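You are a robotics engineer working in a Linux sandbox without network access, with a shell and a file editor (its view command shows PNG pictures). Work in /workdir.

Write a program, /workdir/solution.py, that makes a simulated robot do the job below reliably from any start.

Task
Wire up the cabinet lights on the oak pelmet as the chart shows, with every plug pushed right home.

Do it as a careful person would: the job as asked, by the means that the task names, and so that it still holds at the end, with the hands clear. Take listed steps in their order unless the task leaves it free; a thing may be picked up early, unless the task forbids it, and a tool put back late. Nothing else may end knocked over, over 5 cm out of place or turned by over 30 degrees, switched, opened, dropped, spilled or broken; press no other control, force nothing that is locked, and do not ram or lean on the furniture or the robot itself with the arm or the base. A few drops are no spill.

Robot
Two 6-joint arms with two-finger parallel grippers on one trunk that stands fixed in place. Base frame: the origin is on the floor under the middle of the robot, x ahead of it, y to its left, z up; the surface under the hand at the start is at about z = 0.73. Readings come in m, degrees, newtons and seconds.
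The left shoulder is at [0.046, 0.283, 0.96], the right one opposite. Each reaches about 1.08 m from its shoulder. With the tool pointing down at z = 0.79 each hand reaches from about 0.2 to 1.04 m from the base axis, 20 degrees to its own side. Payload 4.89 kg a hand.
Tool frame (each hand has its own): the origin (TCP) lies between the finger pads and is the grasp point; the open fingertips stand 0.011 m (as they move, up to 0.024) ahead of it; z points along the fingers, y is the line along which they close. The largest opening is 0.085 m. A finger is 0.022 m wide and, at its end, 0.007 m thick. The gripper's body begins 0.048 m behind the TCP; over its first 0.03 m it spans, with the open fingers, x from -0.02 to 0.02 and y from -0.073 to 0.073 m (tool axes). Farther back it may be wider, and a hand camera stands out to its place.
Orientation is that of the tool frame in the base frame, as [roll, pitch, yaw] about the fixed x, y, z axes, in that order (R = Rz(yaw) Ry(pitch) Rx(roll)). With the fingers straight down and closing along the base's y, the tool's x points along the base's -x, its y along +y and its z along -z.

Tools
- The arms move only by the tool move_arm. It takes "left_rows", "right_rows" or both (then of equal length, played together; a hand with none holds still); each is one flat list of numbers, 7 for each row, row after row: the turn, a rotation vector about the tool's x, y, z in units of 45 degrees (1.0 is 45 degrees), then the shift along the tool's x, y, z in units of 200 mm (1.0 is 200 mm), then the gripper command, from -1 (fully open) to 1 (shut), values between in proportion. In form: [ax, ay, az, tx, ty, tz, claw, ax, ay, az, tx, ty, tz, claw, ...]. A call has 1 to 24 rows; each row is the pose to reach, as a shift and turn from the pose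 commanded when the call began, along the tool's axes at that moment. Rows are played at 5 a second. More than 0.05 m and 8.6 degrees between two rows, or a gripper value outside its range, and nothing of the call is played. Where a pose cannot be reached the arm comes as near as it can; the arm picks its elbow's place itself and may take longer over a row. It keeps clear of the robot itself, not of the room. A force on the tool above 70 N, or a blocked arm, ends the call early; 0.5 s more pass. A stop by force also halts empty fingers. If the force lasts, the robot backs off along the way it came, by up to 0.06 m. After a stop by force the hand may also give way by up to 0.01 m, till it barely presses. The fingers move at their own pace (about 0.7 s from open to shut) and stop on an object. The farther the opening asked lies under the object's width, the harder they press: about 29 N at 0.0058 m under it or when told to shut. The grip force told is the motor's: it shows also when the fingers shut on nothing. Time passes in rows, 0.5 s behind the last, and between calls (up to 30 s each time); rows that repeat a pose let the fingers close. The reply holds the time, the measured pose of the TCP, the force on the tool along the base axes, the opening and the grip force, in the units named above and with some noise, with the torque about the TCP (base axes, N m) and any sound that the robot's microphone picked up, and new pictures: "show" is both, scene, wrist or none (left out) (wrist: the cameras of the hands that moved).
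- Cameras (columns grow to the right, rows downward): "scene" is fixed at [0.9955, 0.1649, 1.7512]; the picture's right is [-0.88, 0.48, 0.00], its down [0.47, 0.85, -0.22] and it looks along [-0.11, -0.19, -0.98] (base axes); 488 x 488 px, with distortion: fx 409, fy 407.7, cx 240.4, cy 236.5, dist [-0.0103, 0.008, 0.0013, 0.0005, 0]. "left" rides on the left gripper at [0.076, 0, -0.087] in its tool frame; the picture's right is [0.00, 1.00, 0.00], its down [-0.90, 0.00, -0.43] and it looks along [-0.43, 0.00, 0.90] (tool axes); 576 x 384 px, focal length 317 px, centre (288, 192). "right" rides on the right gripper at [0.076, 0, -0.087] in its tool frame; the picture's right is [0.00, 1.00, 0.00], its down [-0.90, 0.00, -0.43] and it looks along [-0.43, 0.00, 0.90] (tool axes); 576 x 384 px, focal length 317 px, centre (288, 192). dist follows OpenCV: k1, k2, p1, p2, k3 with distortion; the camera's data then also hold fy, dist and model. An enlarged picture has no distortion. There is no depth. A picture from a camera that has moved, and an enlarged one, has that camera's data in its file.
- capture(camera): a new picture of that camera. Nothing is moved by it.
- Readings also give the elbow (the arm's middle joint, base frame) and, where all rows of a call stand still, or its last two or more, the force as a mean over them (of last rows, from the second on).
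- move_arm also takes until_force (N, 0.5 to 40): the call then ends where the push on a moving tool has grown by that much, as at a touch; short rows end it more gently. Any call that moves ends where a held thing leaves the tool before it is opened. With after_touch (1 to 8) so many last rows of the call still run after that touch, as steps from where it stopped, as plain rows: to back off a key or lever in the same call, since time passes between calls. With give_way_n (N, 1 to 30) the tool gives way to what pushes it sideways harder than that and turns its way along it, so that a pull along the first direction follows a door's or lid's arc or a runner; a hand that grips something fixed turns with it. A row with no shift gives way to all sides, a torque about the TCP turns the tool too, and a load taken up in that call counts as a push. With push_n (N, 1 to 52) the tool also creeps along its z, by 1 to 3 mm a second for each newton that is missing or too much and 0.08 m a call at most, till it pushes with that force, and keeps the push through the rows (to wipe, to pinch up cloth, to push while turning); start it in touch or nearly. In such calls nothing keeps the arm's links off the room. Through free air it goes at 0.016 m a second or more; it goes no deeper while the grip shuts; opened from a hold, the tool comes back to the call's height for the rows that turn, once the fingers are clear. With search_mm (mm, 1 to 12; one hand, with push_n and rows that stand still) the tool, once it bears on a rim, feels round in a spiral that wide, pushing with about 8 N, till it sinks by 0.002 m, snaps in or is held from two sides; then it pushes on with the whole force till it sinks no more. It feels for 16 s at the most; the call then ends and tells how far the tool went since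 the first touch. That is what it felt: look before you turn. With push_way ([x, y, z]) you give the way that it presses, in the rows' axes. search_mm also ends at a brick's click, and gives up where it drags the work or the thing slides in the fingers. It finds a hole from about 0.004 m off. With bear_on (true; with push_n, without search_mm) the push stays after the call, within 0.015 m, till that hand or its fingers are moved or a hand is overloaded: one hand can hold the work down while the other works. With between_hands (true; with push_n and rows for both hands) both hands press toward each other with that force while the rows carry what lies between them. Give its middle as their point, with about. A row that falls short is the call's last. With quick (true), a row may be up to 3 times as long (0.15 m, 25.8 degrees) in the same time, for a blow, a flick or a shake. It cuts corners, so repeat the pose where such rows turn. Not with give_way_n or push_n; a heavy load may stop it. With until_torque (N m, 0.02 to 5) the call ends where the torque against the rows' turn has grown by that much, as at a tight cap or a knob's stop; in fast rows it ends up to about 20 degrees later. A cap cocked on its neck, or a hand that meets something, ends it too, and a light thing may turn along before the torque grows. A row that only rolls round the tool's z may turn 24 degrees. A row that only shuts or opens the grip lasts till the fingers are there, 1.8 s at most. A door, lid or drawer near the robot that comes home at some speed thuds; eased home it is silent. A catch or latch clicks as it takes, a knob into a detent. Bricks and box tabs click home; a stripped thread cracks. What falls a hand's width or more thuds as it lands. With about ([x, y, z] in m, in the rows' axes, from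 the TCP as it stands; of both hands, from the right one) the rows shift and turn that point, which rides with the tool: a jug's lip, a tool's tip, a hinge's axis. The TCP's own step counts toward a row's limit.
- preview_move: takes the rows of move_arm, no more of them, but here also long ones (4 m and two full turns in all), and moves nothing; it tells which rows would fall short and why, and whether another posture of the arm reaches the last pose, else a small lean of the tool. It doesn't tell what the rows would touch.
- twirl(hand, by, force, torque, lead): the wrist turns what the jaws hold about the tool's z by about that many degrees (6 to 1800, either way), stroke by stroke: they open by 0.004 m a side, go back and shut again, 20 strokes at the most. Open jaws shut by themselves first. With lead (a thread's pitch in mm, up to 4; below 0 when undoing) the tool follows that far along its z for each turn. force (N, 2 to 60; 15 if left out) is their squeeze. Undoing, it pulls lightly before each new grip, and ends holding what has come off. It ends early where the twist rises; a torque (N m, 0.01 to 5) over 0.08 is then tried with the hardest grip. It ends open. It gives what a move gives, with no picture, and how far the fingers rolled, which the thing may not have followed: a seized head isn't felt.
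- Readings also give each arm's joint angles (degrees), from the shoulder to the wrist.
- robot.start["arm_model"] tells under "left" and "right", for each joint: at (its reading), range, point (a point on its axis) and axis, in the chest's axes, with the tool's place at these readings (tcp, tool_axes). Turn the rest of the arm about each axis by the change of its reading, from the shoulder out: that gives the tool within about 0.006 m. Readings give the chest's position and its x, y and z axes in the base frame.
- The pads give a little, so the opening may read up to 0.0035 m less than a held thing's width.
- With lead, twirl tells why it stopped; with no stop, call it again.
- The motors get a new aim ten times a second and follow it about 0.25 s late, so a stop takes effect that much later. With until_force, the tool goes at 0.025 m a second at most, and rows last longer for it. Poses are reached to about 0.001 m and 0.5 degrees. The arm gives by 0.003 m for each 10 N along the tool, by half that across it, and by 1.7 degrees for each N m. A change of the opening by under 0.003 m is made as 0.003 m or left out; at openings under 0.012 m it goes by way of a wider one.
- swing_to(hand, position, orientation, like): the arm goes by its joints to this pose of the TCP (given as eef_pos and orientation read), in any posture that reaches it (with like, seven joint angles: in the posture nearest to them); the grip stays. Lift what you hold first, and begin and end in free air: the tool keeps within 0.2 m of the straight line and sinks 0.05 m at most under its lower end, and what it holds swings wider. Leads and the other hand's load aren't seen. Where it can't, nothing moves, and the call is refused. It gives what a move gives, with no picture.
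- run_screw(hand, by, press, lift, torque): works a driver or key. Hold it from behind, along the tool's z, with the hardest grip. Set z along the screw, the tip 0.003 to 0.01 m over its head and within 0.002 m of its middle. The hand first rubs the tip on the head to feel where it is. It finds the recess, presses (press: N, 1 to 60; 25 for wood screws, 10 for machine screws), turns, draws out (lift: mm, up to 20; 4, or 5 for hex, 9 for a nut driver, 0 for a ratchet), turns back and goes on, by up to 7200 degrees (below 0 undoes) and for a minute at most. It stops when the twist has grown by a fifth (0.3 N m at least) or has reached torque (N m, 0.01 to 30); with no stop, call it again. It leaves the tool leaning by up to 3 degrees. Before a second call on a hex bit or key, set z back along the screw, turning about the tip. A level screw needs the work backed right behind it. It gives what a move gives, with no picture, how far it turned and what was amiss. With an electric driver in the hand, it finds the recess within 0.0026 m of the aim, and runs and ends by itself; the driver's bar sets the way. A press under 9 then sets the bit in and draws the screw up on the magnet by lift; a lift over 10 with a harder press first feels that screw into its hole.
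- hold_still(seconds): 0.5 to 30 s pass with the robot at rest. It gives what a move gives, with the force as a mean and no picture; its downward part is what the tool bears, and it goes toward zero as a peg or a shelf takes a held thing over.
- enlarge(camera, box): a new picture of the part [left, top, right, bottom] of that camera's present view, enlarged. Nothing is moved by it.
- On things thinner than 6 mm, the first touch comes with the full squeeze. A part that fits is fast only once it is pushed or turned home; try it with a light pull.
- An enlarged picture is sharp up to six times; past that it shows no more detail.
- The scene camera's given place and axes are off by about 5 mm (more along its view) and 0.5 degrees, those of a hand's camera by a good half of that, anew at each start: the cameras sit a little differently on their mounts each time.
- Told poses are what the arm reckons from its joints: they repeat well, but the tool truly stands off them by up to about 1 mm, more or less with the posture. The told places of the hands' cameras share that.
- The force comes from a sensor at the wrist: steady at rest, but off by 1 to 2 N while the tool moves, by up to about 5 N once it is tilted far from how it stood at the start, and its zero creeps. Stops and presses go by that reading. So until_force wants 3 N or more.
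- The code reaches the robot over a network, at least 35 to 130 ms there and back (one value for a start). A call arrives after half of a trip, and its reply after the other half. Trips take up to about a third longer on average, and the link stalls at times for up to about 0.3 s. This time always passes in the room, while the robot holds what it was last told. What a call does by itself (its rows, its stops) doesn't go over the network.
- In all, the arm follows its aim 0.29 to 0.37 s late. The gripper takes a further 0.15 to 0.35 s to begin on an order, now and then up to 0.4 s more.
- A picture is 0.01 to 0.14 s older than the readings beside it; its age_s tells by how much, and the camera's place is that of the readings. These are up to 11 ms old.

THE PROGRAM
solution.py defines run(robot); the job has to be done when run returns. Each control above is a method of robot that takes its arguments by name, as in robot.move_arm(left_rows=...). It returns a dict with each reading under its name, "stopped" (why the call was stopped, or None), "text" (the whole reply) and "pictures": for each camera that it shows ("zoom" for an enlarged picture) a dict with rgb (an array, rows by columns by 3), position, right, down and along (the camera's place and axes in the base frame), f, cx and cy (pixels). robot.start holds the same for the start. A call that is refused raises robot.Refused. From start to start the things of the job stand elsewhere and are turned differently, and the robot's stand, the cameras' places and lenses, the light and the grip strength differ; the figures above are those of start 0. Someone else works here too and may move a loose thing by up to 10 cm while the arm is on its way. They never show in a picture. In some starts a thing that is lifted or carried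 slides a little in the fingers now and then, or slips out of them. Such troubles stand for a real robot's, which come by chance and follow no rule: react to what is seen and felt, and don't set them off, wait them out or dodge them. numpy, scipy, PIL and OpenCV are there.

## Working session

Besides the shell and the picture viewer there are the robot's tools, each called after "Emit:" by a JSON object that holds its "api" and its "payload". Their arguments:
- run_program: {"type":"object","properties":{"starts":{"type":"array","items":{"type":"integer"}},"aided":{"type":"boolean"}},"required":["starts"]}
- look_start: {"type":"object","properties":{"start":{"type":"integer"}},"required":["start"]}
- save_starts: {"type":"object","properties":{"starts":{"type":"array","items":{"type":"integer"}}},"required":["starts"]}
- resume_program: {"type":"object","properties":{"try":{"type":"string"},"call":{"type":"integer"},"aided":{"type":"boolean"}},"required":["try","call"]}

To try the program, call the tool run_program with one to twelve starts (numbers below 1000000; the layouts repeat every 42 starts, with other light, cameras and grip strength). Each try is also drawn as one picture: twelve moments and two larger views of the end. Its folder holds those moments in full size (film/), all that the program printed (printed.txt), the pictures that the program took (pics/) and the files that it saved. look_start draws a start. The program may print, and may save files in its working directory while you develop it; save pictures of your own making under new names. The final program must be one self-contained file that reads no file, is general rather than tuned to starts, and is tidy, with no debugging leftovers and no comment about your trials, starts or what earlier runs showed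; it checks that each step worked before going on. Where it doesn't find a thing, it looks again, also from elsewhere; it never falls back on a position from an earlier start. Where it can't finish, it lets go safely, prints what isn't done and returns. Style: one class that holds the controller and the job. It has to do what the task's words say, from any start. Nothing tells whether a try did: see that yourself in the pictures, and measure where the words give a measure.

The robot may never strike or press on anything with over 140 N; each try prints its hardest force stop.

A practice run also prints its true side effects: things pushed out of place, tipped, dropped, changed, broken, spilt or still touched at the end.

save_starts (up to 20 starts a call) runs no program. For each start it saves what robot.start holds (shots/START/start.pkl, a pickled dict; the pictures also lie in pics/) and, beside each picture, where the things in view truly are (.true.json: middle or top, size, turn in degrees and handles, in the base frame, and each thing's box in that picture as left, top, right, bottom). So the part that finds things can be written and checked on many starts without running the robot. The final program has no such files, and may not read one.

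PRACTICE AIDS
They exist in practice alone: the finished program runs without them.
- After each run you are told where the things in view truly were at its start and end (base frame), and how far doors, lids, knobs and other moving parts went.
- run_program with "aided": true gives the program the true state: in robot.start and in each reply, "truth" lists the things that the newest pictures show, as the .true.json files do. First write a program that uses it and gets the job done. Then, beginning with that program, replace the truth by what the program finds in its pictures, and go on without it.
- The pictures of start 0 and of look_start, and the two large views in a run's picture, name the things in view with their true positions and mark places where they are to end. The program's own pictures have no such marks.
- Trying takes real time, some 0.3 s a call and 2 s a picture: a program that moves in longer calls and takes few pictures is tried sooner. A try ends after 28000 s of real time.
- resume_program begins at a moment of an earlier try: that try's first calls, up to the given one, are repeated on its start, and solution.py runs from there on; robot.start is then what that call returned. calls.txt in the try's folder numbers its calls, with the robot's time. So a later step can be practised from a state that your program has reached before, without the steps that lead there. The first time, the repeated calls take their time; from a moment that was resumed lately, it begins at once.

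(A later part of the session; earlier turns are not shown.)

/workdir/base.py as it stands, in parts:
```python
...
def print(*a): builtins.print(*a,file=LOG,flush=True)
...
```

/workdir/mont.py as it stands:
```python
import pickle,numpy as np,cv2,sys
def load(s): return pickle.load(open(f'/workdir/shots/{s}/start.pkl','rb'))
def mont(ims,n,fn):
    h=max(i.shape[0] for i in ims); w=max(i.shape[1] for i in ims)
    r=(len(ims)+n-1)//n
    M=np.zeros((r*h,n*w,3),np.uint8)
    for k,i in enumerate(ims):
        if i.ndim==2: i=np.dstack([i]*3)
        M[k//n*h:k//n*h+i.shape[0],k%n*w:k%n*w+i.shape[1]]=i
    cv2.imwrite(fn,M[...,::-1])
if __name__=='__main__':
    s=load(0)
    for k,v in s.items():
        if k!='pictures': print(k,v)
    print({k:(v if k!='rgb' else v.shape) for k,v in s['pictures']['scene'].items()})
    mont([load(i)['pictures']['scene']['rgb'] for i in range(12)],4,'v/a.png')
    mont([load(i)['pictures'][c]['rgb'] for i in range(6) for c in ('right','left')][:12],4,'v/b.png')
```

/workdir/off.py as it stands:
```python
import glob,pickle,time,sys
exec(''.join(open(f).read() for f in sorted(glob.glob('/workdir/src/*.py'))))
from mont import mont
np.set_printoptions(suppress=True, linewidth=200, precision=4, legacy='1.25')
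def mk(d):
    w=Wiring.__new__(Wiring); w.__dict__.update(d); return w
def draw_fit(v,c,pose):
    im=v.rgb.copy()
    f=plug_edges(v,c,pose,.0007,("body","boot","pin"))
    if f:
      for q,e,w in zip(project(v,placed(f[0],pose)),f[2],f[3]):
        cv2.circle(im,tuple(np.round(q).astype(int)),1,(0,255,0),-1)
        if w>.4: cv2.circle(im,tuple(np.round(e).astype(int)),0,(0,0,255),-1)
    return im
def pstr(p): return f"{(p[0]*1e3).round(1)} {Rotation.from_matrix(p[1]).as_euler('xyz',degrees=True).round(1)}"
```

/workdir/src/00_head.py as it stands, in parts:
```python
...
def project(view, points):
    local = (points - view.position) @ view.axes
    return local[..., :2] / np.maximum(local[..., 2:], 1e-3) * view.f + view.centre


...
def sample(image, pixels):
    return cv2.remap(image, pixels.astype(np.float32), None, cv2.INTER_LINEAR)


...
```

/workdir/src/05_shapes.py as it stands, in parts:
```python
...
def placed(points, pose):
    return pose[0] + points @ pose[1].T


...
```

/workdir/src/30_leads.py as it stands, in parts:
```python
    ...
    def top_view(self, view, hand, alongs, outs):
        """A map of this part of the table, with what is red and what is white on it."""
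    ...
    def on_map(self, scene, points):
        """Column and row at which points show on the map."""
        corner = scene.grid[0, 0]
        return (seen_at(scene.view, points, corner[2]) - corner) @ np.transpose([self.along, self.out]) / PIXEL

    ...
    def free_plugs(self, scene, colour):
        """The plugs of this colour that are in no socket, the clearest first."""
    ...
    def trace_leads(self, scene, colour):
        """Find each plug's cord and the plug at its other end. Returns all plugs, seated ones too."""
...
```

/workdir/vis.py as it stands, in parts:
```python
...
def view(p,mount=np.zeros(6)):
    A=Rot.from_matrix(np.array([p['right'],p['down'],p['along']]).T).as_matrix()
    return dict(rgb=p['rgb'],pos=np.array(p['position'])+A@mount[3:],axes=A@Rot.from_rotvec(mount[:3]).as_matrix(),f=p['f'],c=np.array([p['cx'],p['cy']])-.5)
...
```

Emit:
{"api": "run_program", "payload": {"starts": [3,17]}}

```text
start 3: the program ran to its end; ended at 336 s after 267 calls; force stops 0; side effects: none; picture: runs/011_start3/film.png
truly, at the start (base frame, m): red supply lead middle [0.624, -0.463, 0.733]; red supply plug middle [0.674, -0.382, 0.736], turned 81.0 degrees; red supply plug middle [0.635, -0.368, 0.736], turned -104.0 degrees; red supply lead middle [0.629, -0.286, 0.733]; red supply plug middle [0.634, -0.19, 0.736], turned 110.0 degrees; red supply plug middle [0.593, -0.197, 0.736], turned 84.0 degrees; white lamp lead middle [0.73, -0.095, 0.732]; white lamp plug middle [0.808, 0.015, 0.736], turned 73.0 degrees; white lamp plug middle [0.77, 0.034, 0.736], turned 63.0 degrees; white lamp lead middle [0.813, 0.236, 0.732]; white lamp plug middle [0.759, 0.113, 0.736], turned 63.0 degrees; white lamp plug middle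 [0.724, 0.136, 0.736], turned 59.0 degrees; white lamp lead middle [0.67, 0.132, 0.732]; white lamp plug middle [0.697, 0.0, 0.736], turned 99.0 degrees; white lamp plug middle [0.655, -0.002, 0.736], turned 94.0 degrees; oak oil bottle middle [0.737, -0.623, 0.783], turned 90.0 degrees
truly, at the end (base frame, m): red supply lead middle [0.624, -0.463, 0.733]; red supply plug middle [0.674, -0.382, 0.736], turned -119.0 degrees; red supply plug middle [0.635, -0.368, 0.736], turned -63.0 degrees; red supply lead middle [0.653, -0.309, 0.749]; red supply plug middle [0.578, -0.248, 0.76], turned -65.0 degrees; red supply plug middle [0.582, -0.31, 0.764], turned -167.0 degrees; white lamp lead middle [0.73, -0.095, 0.732]; white lamp plug middle [0.808, 0.015, 0.736], turned 73.0 degrees; white lamp plug middle [0.77, 0.034, 0.736], turned 63.0 degrees; white lamp lead middle [0.813, 0.236, 0.732]; white lamp plug middle [0.759, 0.113, 0.736], turned 63.0 degrees; white lamp plug middle [0.724, 0.136, 0.736], turned 78.0 degrees; white lamp lead middle [0.665, 0.08, 0.744]; white lamp plug middle [0.576, 0.053, 0.76], turned -112.0 degrees; white lamp plug middle [0.576, -0.016, 0.76], turned 160.0 degrees; wiring chart middle [0.318, -0.035, 0.863], turned 89.0 degrees

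start 17: the program ran to its end; ended at 273 s after 231 calls; force stops 0; side effects: none; picture: runs/011_start17/film.png
truly, at the start (base frame, m): red supply lead middle [0.513, 0.378, 0.733]; red supply plug middle [0.551, 0.291, 0.736], turned -46.0 degrees; red supply plug middle [0.585, 0.316, 0.736], turned -67.0 degrees; red supply lead middle [0.704, 0.212, 0.733]; red supply plug middle [0.659, 0.132, 0.736], turned -103.0 degrees; red supply plug middle [0.697, 0.114, 0.736], turned 111.0 degrees; white lamp lead middle [0.469, 0.115, 0.732]; white lamp plug middle [0.5, -0.016, 0.736], turned -59.0 degrees; white lamp plug middle [0.539, 0.0, 0.736], turned -69.0 degrees; white lamp lead middle [0.542, -0.329, 0.732]; white lamp plug middle [0.55, -0.195, 0.736], turned -97.0 degrees; white lamp plug middle [0.591, -0.204, 0.736], turned -101.0 degrees; white lamp lead middle [0.63, -0.092, 0.732]; white lamp plug middle [0.643, 0.042, 0.736], turned -99.0 degrees; white lamp plug middle [0.684, 0.032, 0.736], turned -103.0 degrees; oak oil bottle middle [0.563, 0.573, 0.783], turned -90.0 degrees
truly, at the end (base frame, m): red supply lead middle [0.63, 0.229, 0.745]; red supply plug middle [0.722, 0.198, 0.76], turned 174.0 degrees; red supply plug middle [0.722, 0.26, 0.759], turned -169.0 degrees; red supply lead middle [0.704, 0.212, 0.733]; red supply plug middle [0.659, 0.132, 0.736], turned -103.0 degrees; red supply plug middle [0.697, 0.114, 0.736], turned 111.0 degrees; white lamp lead middle [0.469, 0.115, 0.732]; white lamp plug middle [0.5, -0.016, 0.736], turned -59.0 degrees; white lamp plug middle [0.539, 0.0, 0.736], turned -69.0 degrees; white lamp lead middle [0.689, -0.106, 0.739]; white lamp plug middle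 [0.724, -0.034, 0.759], turned -2.0 degrees; white lamp plug middle [0.581, -0.203, 0.736], turned 54.0 degrees; white lamp lead middle [0.626, -0.091, 0.732]; white lamp plug middle [0.643, 0.042, 0.736], turned -113.0 degrees; white lamp plug middle [0.684, 0.032, 0.736], turned -156.0 degrees; oak oil bottle middle [0.563, 0.573, 0.783], turned -90.0 degrees
```

```bash
cd /workdir; grep -v "  fit" runs/011_start3/out.txt | cut -c1-330
```

```text
[ 0.5653 -0.0842  0.7305] [-0.002  1.    -0.   ] [[ 0.5653 -0.3102  0.7606]
 [ 0.5654 -0.1481  0.7607]
 [ 0.5654 -0.0159  0.7609]
 [ 0.5647  0.2112  0.7602]]
 plug [ 592.5 -199.1  736.5] [  0.   0. 100.] None 1 13 58.0
 plug [ 634.3 -192.5  736.5] [  0.   0. 100.] None 0 12 58.0
 plug [ 634.6 -369.2  736.5] [ 0.  0. 70.] None 3 10 59.0
 plug [ 674.5 -383.1  736.5] [ 0.  0. 70.] None 2 11 59.0
take 7.646326849854067 [ 634.3 -192.5  736.5] [  0.   0. 100.] right [ 635.3 -198.4  755.9] [180.   0. 100.] 76.7
hold [ 5.6  0.  18.9] [180.   -0.4   0. ]
[-13.4   0.6  -0.4] [0.1 0.2 0.1]
[-12.1  -0.2  -0.3] [-0.1 -0.3  0.1]
[-11.3  -0.5   0.4] [ 0.1  0.2 -0. ]
call 111 [-12.1  -0.2   0.8] [ 0.1  0.2 -0. ]
0 [-10.9   0.4   0.6] [ 0.1  0.2 -0. ] [-0.1 -0.7 -0.4] 0.0122
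1 [-9.6  0.8  0.5] [ 0.1  0.2 -0. ] [-1.8 -0.2  0.2] 0.0122
2 [-8.1  0.2  0.6] [-0.  -0.   0.1] [-3.6  1.4 -1.1] 0.0122
3 [-7.9  0.1  0.5] [-0.1  0.3 -0. ] [-7.4 -0.7 -1.8] 0.0122
4 [-6.8 -0.1 -0.1] [-0.1  0.3 -0. ] [-7.9 -0.4 -1.4] 0.0122
5 [-6.1  0.   0. ] [-0.2  0.5 -0. ] [-9.7 -1.6 -1.8] 0.0122
6 [-5.5  0.   0.1] [-0.2  0.7 -0. ] [-12.2  -1.2  -2.9] 0.0122
7 [-5.   0.   0.2] [-0.2  0.8 -0. ] [-13.8  -1.1  -3.3] 0.0122
8 [-2.8 -0.1 -0. ] [-0.2  0.7 -0. ] [-13.1  -1.7  -3.7] 0.0122
   # 121 115.2 right {}  [0.585, -0.2481, 0.7798] [179.9, 0.3, -179.9] [12.9, 1.2, -3.9] 0.0122 {'heard': 'snap'}
9 [-1.2 -0.   0.2] [-0.1  0.7 -0. ] [-12.9  -1.2  -3.9] 0.0122
10 [-0.9 -0.   0.2] [-0.1  0.7 -0. ] [-15.7  -0.6  -4.3] 0.0122
11 [-0.8  0.   0.3] [-0.2  0.9 -0. ] [-20.5  -2.3  -5.5] 0.0122
12 [-0.9  0.   0.2] [-0.2  1.1 -0. ] [-23.2  -1.5  -6.1] 0.0122
13 [-0.9  0.   0.4] [-0.2  1.5 -0. ] [-30.   -2.2  -7.4] 0.0122
14 [-0.9 -0.1  0.3] [-0.2  1.7 -0.1] [-32.5  -1.5  -8.3] 0.0122
15 [ 0.4 -0.   0.7] [-0.3  1.8 -0.1] [-33.1  -3.1  -7.4] 0.0122
16 [ 1.6 -0.3  1. ] [-0.3  1.8 -0.1] [-32.7  -3.2  -7.8] 0.0122
17 [3.4 0.2 1.2] [-0.3  1.8 -0.1] [-33.4  -2.1  -5.7] 0.0122
[ 3.5 -0.1  0.7] [-0.2  0.3 -0. ] [4. 1. 0.]
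gap [-0.8  0.1  0.2] [-0.4 -0.8 -0.1]
 plug [ 595.5 -199.1  736.5] [  0.   0. 120.] None 3 17 56.0
 plug [ 674.5 -383.1  736.5] [ 0.  0. 70.] None 2 11 58.0
 plug [ 634.6 -369.2  736.5] [ 0.  0. 70.] None 1 11 58.0
 plug [ 578.3 -248.1  760.7] [   0.     0.  -179.9] 1 0 16 56.0
take 19.460160454243294 [ 595.5 -199.1  736.5] [  0.   0. 120.] right [ 604.8 -205.4  760.1] [-167.8   -9.8  117.9] 134.6
hold [ 9.1  0.  26.6] [180.  -10.3   0. ]
[-13.4  -0.6  -0. ] [-0.4  0.1 -0.2]
[-11.8   0.3  -0.3] [ 0.  -0.1  0.3]
[-11.9   0.2  -0.3] [-0.  -0.1 -0.2]
call 155 [-11.9   0.    0.9] [-0.  -0.1 -0.2]
   # 156 168.7 right {'push_n': 12, 'search_mm': 4} stopped in row 3 (right hand): it sank and bears again, or is held from two [0.5969, -0.3113, 0.7873] [179.3, -9.7, 179.8] [0.7, -0.4, -0.4] 0.0122 {'the right tool went since the first touch': [-0.0047, -0.0012, 0.0008], 'stopped in row 3 (right hand)': 'it sank and bears agai
[-5.1  0.7  2. ] [-0.7  0.6 -0.4]
0 [-5.2  0.8  2.1] [-0.8  0.9 -0.6] [-3.8 -1.4  0. ] 0.0122
1 [-5.1  0.7  2.3] [-0.7  1.3 -0.5] [-8.8 -0.4 -1.2] 0.0122
2 [-5.   0.8  2.2] [-0.8  1.6 -0.7] [-13.1  -1.   -1.9] 0.0122
3 [-5.   0.8  2.3] [-0.8  1.8 -0.7] [-15.5  -0.3  -2.9] 0.0122
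4 [-4.9  0.7  2.4] [-0.9  2.  -0.7] [-18.8  -2.4  -1.5] 0.0122
5 [-4.1  0.6  3.3] [-0.8  2.3 -0.7] [-21.3  -0.9  -1.4] 0.0122
6 [-3.4  0.7  4. ] [-0.9  2.4 -0.7] [-22.3  -3.3  -0.7] 0.0122
7 [-2.9  0.7  4.6] [-0.9  2.4 -0.7] [-24.8  -2.7  -0.5] 0.0122
8 [-3.   0.7  4.6] [-0.9  2.5 -0.7] [-28.7  -1.7  -0.7] 0.0122
9 [-2.   0.8  4.7] [-0.9  2.7 -0.7] [-30.5  -3.3  -0.9] 0.0122
10 [-0.7  0.7  4.7] [-0.9  2.8 -0.8] [-32.3  -2.3  -1.6] 0.0122
11 [0.5 0.8 4.7] [-0.9  2.8 -0.8] [-32.7  -2.4  -1.2] 0.0122
12 [2.1 0.5 4.8] [-0.9  2.8 -0.8] [-33.5  -2.9  -1.8] 0.0122
[2.1 0.6 4.5] [-0.8  1.  -0.6] [6.4 0.9 4.4]
gap [-4.2  0.4  1.6] [-1.7  2.5 -1.1]
 plug [768.5  31.4 736.5] [ 0.  0. 65.] None 1 13 58.0
 plug [806.3  13.  736.5] [ 0.  0. 65.] None 0 14 58.0
 plug [696.9   1.9 736.5] [  0.   0. -85.] None 3 16 57.0
 plug [655.1  -0.2 736.5] [  0.   0. -85.] None 2 17 57.0
 plug [759.8 115.4 736.5] [   0.    0. -125.] None 5 15 59.0
 plug [724.5 138.2 736.5] [   0.    0. -125.] None 4 15 59.0
take 8.71919382505466 [655.1  -0.2 736.5] [  0.   0. -85.] right [654.6   5.8 755.9] [180.   0. -85.] 198.9
hold [ 6.2 -0.  19. ] [180.   -0.1   0. ]
[-17.4  -0.1  -0. ] [ 0.  -0.   0.2]
[-16.2   0.3  -0.1] [ 0.  -0.   0.2]
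[-15.2   0.   -0. ] [ 0.  -0.  -0.3]
call 198 [-16.1  -0.5  -0.1] [ 0.  -0.   0.2]
0 [-15.2   0.   -0. ] [ 0.  -0.   0.2] [-1.  -0.1 -0.2] 0.0122
1 [-14.   -0.5   0.2] [0.  0.1 0.2] [-3.4  0.5 -1.5] 0.0122
2 [-13.4  -0.2  -0.4] [0.  0.3 0.2] [-6.3 -0.1 -2.2] 0.0122
3 [-13.4  -0.2  -0.2] [0.  0.6 0.1] [-10.5  -0.7  -4.1] 0.0122
4 [-10.3  -0.4  -1.2] [0.1 0.2 0.2] [-4.5  0.7 -3.3] 0.0122
5 [-8.3 -0.2 -1.2] [-0.   0.3  0.2] [-4.  -0.4 -3.4] 0.0122
6 [-6.6 -0.  -1.2] [-0.   0.3  0.2] [-4.2  0.7 -3.2] 0.0122
7 [-6.2 -0.1 -1.1] [-0.   0.4  0.1] [-6.5 -0.7 -3.9] 0.0122
8 [-5.5 -0.  -0.9] [-0.   0.5  0.1] [-8.2 -0.3 -3.8] 0.0122
9 [-4.8 -0.  -0.8] [0.  0.7 0.1] [-10.5  -0.4  -5. ] 0.0122
10 [-4.2 -0.2 -0.9] [-0.   0.9  0.1] [-11.8  -0.1  -5.3] 0.0122
11 [-2.7 -0.3 -0.7] [-0.   0.9 -0. ] [-12.1  -1.7  -6. ] 0.0122
   # 211 248.1 right {}  [0.5858, -0.0158, 0.779] [179.9, 0.8, -179.9] [12.2, 2.1, -6.4] 0.0122 {'heard': 'snap'}
12 [-1.4 -0.1 -0.9] [-0.1  0.9 -0. ] [-12.2  -2.1  -6.4] 0.0122
13 [-0.7 -0.1 -0.8] [-0.1  1.  -0. ] [-13.6  -2.2  -6.2] 0.0122
14 [-0.6  0.  -0.8] [-0.1  1.3 -0. ] [-18.   -1.3  -7.2] 0.0122
15 [-0.6 -0.  -0.6] [-0.2  1.6 -0. ] [-21.6  -3.4  -7.9] 0.0122
16 [-0.2 -0.1  0.3] [-0.1  1.7 -0. ] [-26.5  -1.7  -7.3] 0.0122
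17 [-0.2 -0.1  0.3] [-0.2  1.7 -0. ] [-31.3  -3.6  -7.5] 0.0122
18 [ 0.1 -0.1  0.4] [-0.2  1.8 -0.1] [-33.4  -2.6  -7.9] 0.0122
19 [1.2 0.  0.5] [-0.1  1.9 -0.1] [-33.4  -2.5  -7.3] 0.0122
[1.2 0.  0.1] [-0.1  0.6 -0. ] [ 7.4  1.1 -1.5]
gap [-0.5  0.   0.1] [-0.2 -1.  -0. ]
 plug [806.8  13.  736.5] [ 0.  0. 65.] None 1 13 58.0
 plug [769.   31.4 736.5] [ 0.  0. 65.] None 0 13 58.0
 plug [698.4  -0.6 736.5] [   0.    0. -105.] None 5 22 56.0
 plug [760.8 115.4 736.5] [   0.    0. -120.] None 4 15 59.0
 plug [725.  138.2 736.5] [   0.    0. -125.] None 3 14 59.0
 plug [578.2 -16.1 760.3] [   0.     0.  -179.9] 6 2 23 56.0
take 9.572066530536457 [698.4  -0.6 736.5] [   0.    0. -105.] right [699.9   5.2 755.9] [ 180.    0. -105.] 271.7
hold [ 5.7  0.  19.2] [180.   -0.4   0. ]
[-17.5  -0.3   0.3] [ 0.2 -0.2 -0. ]
[-15.8   0.1   0.4] [-0.3 -0.  -0. ]
[-15.6   0.4   0.2] [ 0.4  0.3 -0. ]
call 247 [-15.7  -0.5  -1.2] [-0.3 -0.  -0. ]
   # 248 311.7 right {'push_n': 12, 'search_mm': 4} stopped in row 3 (right hand): it sank and bears again, or is held from two [0.5901, 0.0538, 0.7802] [-179.4, 0.0, -179.6] [0.3, -0.6, -0.4] 0.0122 {'the right tool went since the first touch': [-0.0051, 0.0003, 0.0], 'stopped in row 3 (right hand)': 'it sank and bears again, o
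[-6.  -0.4  0.1] [0.6 0.4 0.3]
0 [-6.  -0.4  0.1] [0.6 0.5 0.3] [-2.8  1.7  0. ] 0.0122
1 [-6.  -0.3  0.2] [0.5 0.9 0.2] [-9.6 -0.1 -0.5] 0.0122
2 [-6.  -0.3  0.3] [0.5 1.  0.2] [-12.4   0.3  -1.2] 0.0122
3 [-5.2 -0.   0.4] [0.4 1.4 0.1] [-16.9  -0.9  -2. ] 0.0122
4 [-4.9 -0.   0.5] [0.5 1.5 0.1] [-19.   -0.3  -3.4] 0.0122
5 [-4.6 -0.2  0.4] [ 0.3  1.7 -0. ] [-20.7  -2.7  -4.2] 0.0122
6 [-4.5 -0.2  0.4] [ 0.4  1.8 -0. ] [-25.3  -1.3  -3.2] 0.0122
   # 256 322.2 right {}  [0.5846, 0.0534, 0.7806] [-179.5, 0.9, -179.8] [18.5, -0.8, -1.4] 0.0122 {'heard': 'snap'}
7 [-0.8 -0.   0.4] [0.5 1.3 0.1] [-18.5   0.8  -1.4] 0.0122
8 [-0.8  0.1  0.5] [ 0.3  1.5 -0. ] [-24.1  -1.5  -4.6] 0.0122
9 [-0.8  0.1  0.5] [ 0.3  1.5 -0. ] [-26.9  -1.4  -4.8] 0.0122
10 [-0.5  0.1  0.4] [ 0.3  2.  -0. ] [-32.8  -3.   -6.4] 0.0122
11 [-0.1  0.   0.3] [ 0.3  2.2 -0. ] [-33.7  -1.7  -4.4] 0.0122
12 [1.5 0.1 0.6] [ 0.3  2.2 -0. ] [-34.   -1.8  -4.7] 0.0122
13 [ 3.1 -0.   0.8] [ 0.2  2.2 -0. ] [-32.8  -2.6  -5.5] 0.0122
[ 3.3 -0.3  0.3] [0.5 0.7 0.2] [ 6.1 -0.5  0.1]
gap [-0.1  0.2  0.2] [ 0.4 -0.8  0. ]
```

```bash
cd /workdir
grep -v "  fit" runs/011_start17/out.txt | cut -c1-130 | grep -E -B3 "snap|gap|Error|take" | grep -v "^--" | tail -52
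```

```text
 plug [660.5 134.4 736. ] [   0.    0. -115.] None 0 33 58.0
 plug [585.1 317.8 736. ] [  0.   0. -55.] None 3 10 58.0
 plug [551.3 292.8 736. ] [  0.   0. -55.] None 2 10 58.0
take 7.783930657610235 [551.3 292.8 736. ] [  0.   0. -55.] left [547.9 297.7 755.4] [180.   0. 125.] 67.2
7 [-5.1 -0.3 -0.8] [-0.   1.  -0.1] [-15.4  -0.5   1.9] 0.0124
8 [-4.7 -0.2 -0.8] [-0.   1.2 -0.1] [-18.6  -1.5   2.5] 0.0124
9 [-4.1 -0.4 -0.8] [-0.   1.3 -0.1] [-22.5  -0.8   3.2] 0.0124
   # 121 107.9 left {}  [0.7152, 0.1981, 0.78] [-180.0, -0.9, -179.9] [-15.5, -0.7, 1.8] 0.0124 {'heard': 'snap'}
18 [ 2.  -0.2 -1.8] [ 0.1  2.7 -0.2] [-41.4   1.    5.2] 0.0124
19 [ 3.2 -0.6 -1.9] [ 0.2  2.7 -0.1] [-41.5   1.4   5.1] 0.0124
[ 3.1 -0.5 -2.3] [-0.1  1.1 -0.2] [-7.6 -2.5 -2.3]
gap [-0.2 -0.  -0.3] [-0.1 -1.9 -0.1]
 plug [660.  134.9 736. ] [   0.    0. -115.] None None 25 29.0
 plug [622.4 320.5 736. ] [ 0.  0. 60.] None 3 17 29.0
 plug [721.6 198.5 761.1] [0.  0.  0.2] 1 2 16 29.0
take 7.5906373005446754 [622.4 320.5 736. ] [ 0.  0. 60.] left [619.4 315.3 755.4] [-180.    0. -120.] 130.3
[-1.6 -0.1 -0.6] [ 0.2  0.8 -0. ]
0 [-1.6 -0.2 -0.5] [ 0.3  1.  -0. ] [-5.2  0.8  1.1] 0.0124
1 [-1.7 -0.2 -0.5] [ 0.3  1.2 -0. ] [-9.7  1.7  2.2] 0.0124
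   # 160 169.2 left {}  [0.7162, 0.26, 0.7794] [179.7, -1.1, -179.8] [-11.4, 0.9, 2.5] 0.0124 {'heard': 'snap'}
9 [ 0.3 -0.2  0. ] [ 0.5  3.  -0.1] [-38.8   4.   10.9] 0.0124
10 [ 2.  -0.4 -0.6] [ 0.5  3.1 -0.1] [-40.1   2.5  10.3] 0.0124
[ 1.9 -0.3 -1. ] [ 0.3  1.1 -0.1] [-4.8  0.7  0.3]
gap [ 0.1  0.3 -0.5] [ 0.6 -2.1 -0.1]
 plug [499.7 -13.3 736. ] [  0.   0. -65.] None 5 13 59.0
 plug [ 550.6 -196.3  736. ] [ 0.  0. 75.] None 2 14 59.0
 plug [538.5   2.8 736. ] [  0.   0. -65.] None 3 12 59.0
take 8.473645111218524 [ 550.6 -196.3  736. ] [ 0.  0. 75.] right [ 549.1 -202.1  755.4] [180.   0.  75.] 194.5
9 [-5.  -0.1  0.6] [-0.2  0.6 -0.3] [-14.5  -2.    2.2] 0.0124
10 [-3.2 -0.3  0.5] [-0.2  0.5 -0.3] [-15.7  -2.    4.3] 0.0124
11 [-3.  -0.3  0.6] [-0.2  0.6 -0.3] [-15.7  -2.4   2.6] 0.0124
   # 210 248.4 right {}  [0.7151, -0.0339, 0.7796] [179.8, 0.6, -0.1] [-16.1, -2.0, 3.9] 0.0124 {'heard': 'snap'}
18 [ 0.5 -0.3  0.3] [-0.6  1.8 -0.2] [-38.7  -4.5   7.8] 0.0124
19 [ 0.6 -0.3  0.1] [-0.7  2.1 -0.2] [-40.4  -6.2   8.4] 0.0124
[ 0.2 -0.2 -0.3] [-0.3  0.4 -0.2] [-5.5 -0.6  1. ]
gap [-0.7 -0.3  0.2] [ 0.1 -0.3 -0.1]
  File "solution.py", line 837, in grips
    fixtures = self.fixtures(hand, plug.pose[0])
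                                   ^^^^^^^^^
AttributeError: 'NoneType' object has no attribute 'pose'
```

View /workdir/runs/011_start3/film.png

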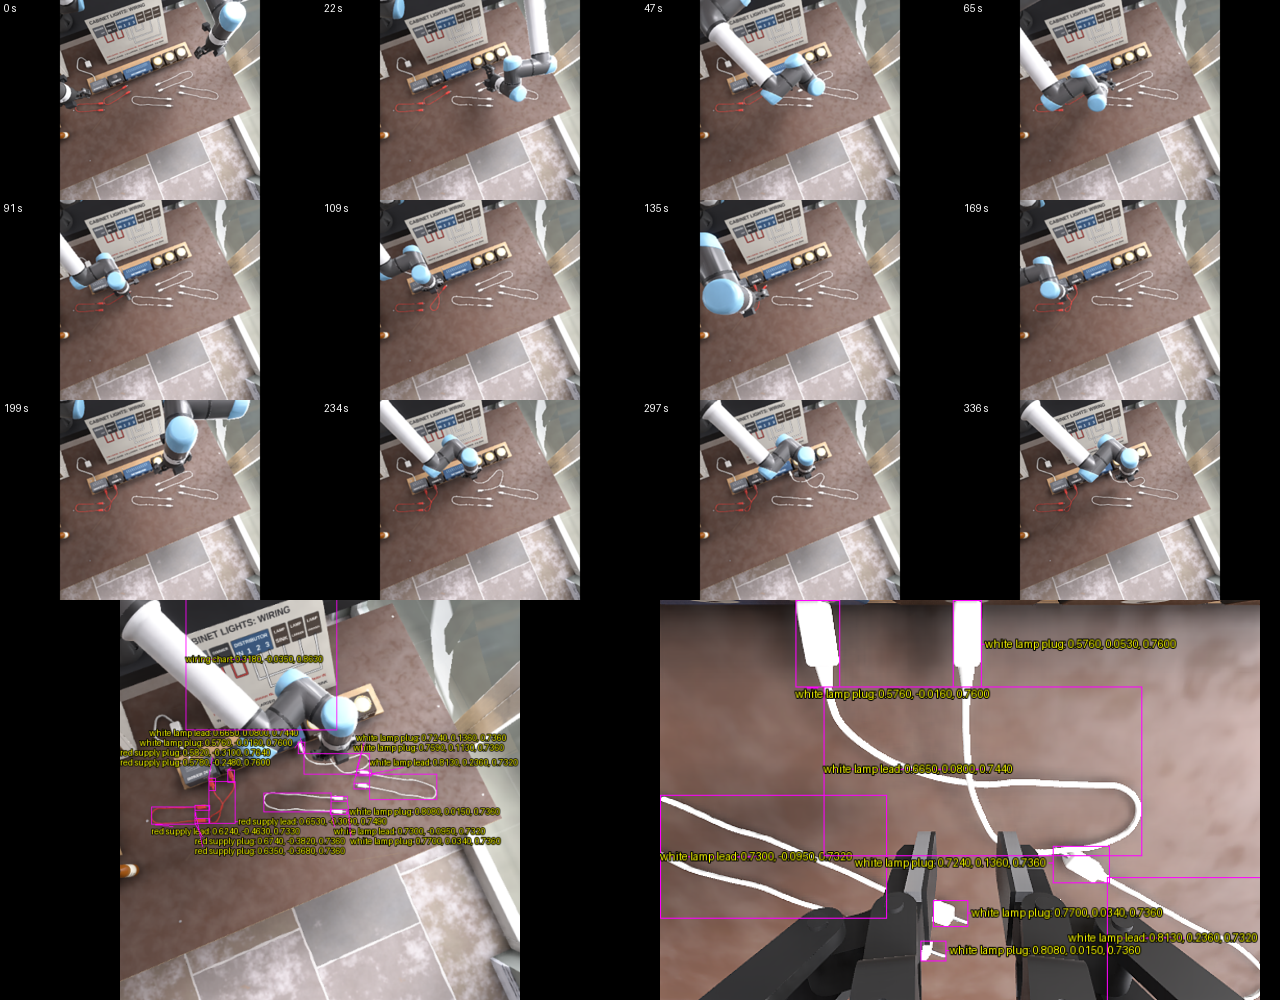

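```bash
cd /workdir && cat >> off.py <<'E'
def draw_scene(w,scene,plugs,f=.5):
    im=sample(scene.view.rgb,project(scene.view,scene.grid))
    m=im//2; m[scene.masks['white']]=255; m[scene.masks['red']]=(255,0,0); m[~scene.seen]=(0,0,60)
    cols=[(0,255,0),(0,160,255),(255,255,0),(255,0,255),(0,255,255),(255,128,0)]
    for k,p in enumerate(plugs):
        a,b=w.on_map(scene,placed(np.array([[-.013,0,0],[.03,0,0]]),p.pose)).astype(int)
        cv2.arrowedLine(m,tuple(a),tuple(b),cols[k%6],3)
        if getattr(p,'cord',None) is not None:
            for q in w.on_map(scene,p.cord)[k%3::3]: cv2.circle(m,tuple(q.astype(int)),3,cols[k%6],-1)
    return [cv2.resize(x,None,fx=f,fy=f,interpolation=cv2.INTER_AREA) for x in (im,m)]
E
cat > sv.py <<'E'
from off import *
K,d=pickle.load(open(f'runs/{sys.argv[1]}/log.pkl','rb')); w=mk(d)
S=[k for k in K if k[0]=='survey']; ims=[]; print(len(S))
for i in sys.argv[2:]:
    _,v,h,c,seated=S[int(i)]; w.seated=seated
    a=(v.position-w.origin)@w.along
    t=time.time(); sc=w.top_view(v,h,(a-.45,a+.45),(0,.42)); t1=time.time(); sc.plugs=w.free_plugs(sc,c); t2=time.time(); P=w.trace_leads(sc,c); print(i,c,'t',round(t1-t,1),round(t2-t1,1),round(time.time()-t2,1))
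    for p in P: print(' plug',pstr(p.pose),p.socket,p.mate and [q is p.mate for q in P].index(True),round(p.strain),round(p.certainty,0),round(getattr(p,'score',0),2))
    ims+=draw_scene(w,sc,P,.44)
mont(ims,2,'v/a.png')
E
python sv.py 011_start17 1 3
```

```text
4
1 red t 0.8 0.5 1.7
 plug [698.9 117.9 736. ] [   0.    0. -115.] None None 24 982.0 0.87
 plug [660.  134.6 736. ] [   0.    0. -115.] None None 25 30.0 0.86
 plug [622.4 320.2 736. ] [ 0.  0. 60.] None 3 17 30.0 0.82
 plug [721.6 198.5 761.1] [0.  0.  0.2] 1 2 16 30.0 0
3 white t 0.7 1.0 4.0
 plug [683.2  30.2 736. ] [ 0.  0. 75.] None 1 18 57.0 0.93
 plug [642.4  40.5 736. ] [ 0.  0. 75.] None 0 18 57.0 0.93
 plug [499.2 -13.8 736. ] [  0.   0. -70.] None 3 14 59.0 0.87
 plug [538.5   2.8 736. ] [  0.   0. -65.] None 2 12 59.0 0.87
 plug [ 583.5 -200.7  736. ] [   0.    0. -125.] None None 125 9211.0 0.85
 plug [722.5 -33.5 759.4] [0.  0.  0.2] 6 None 44 254.0 0
```

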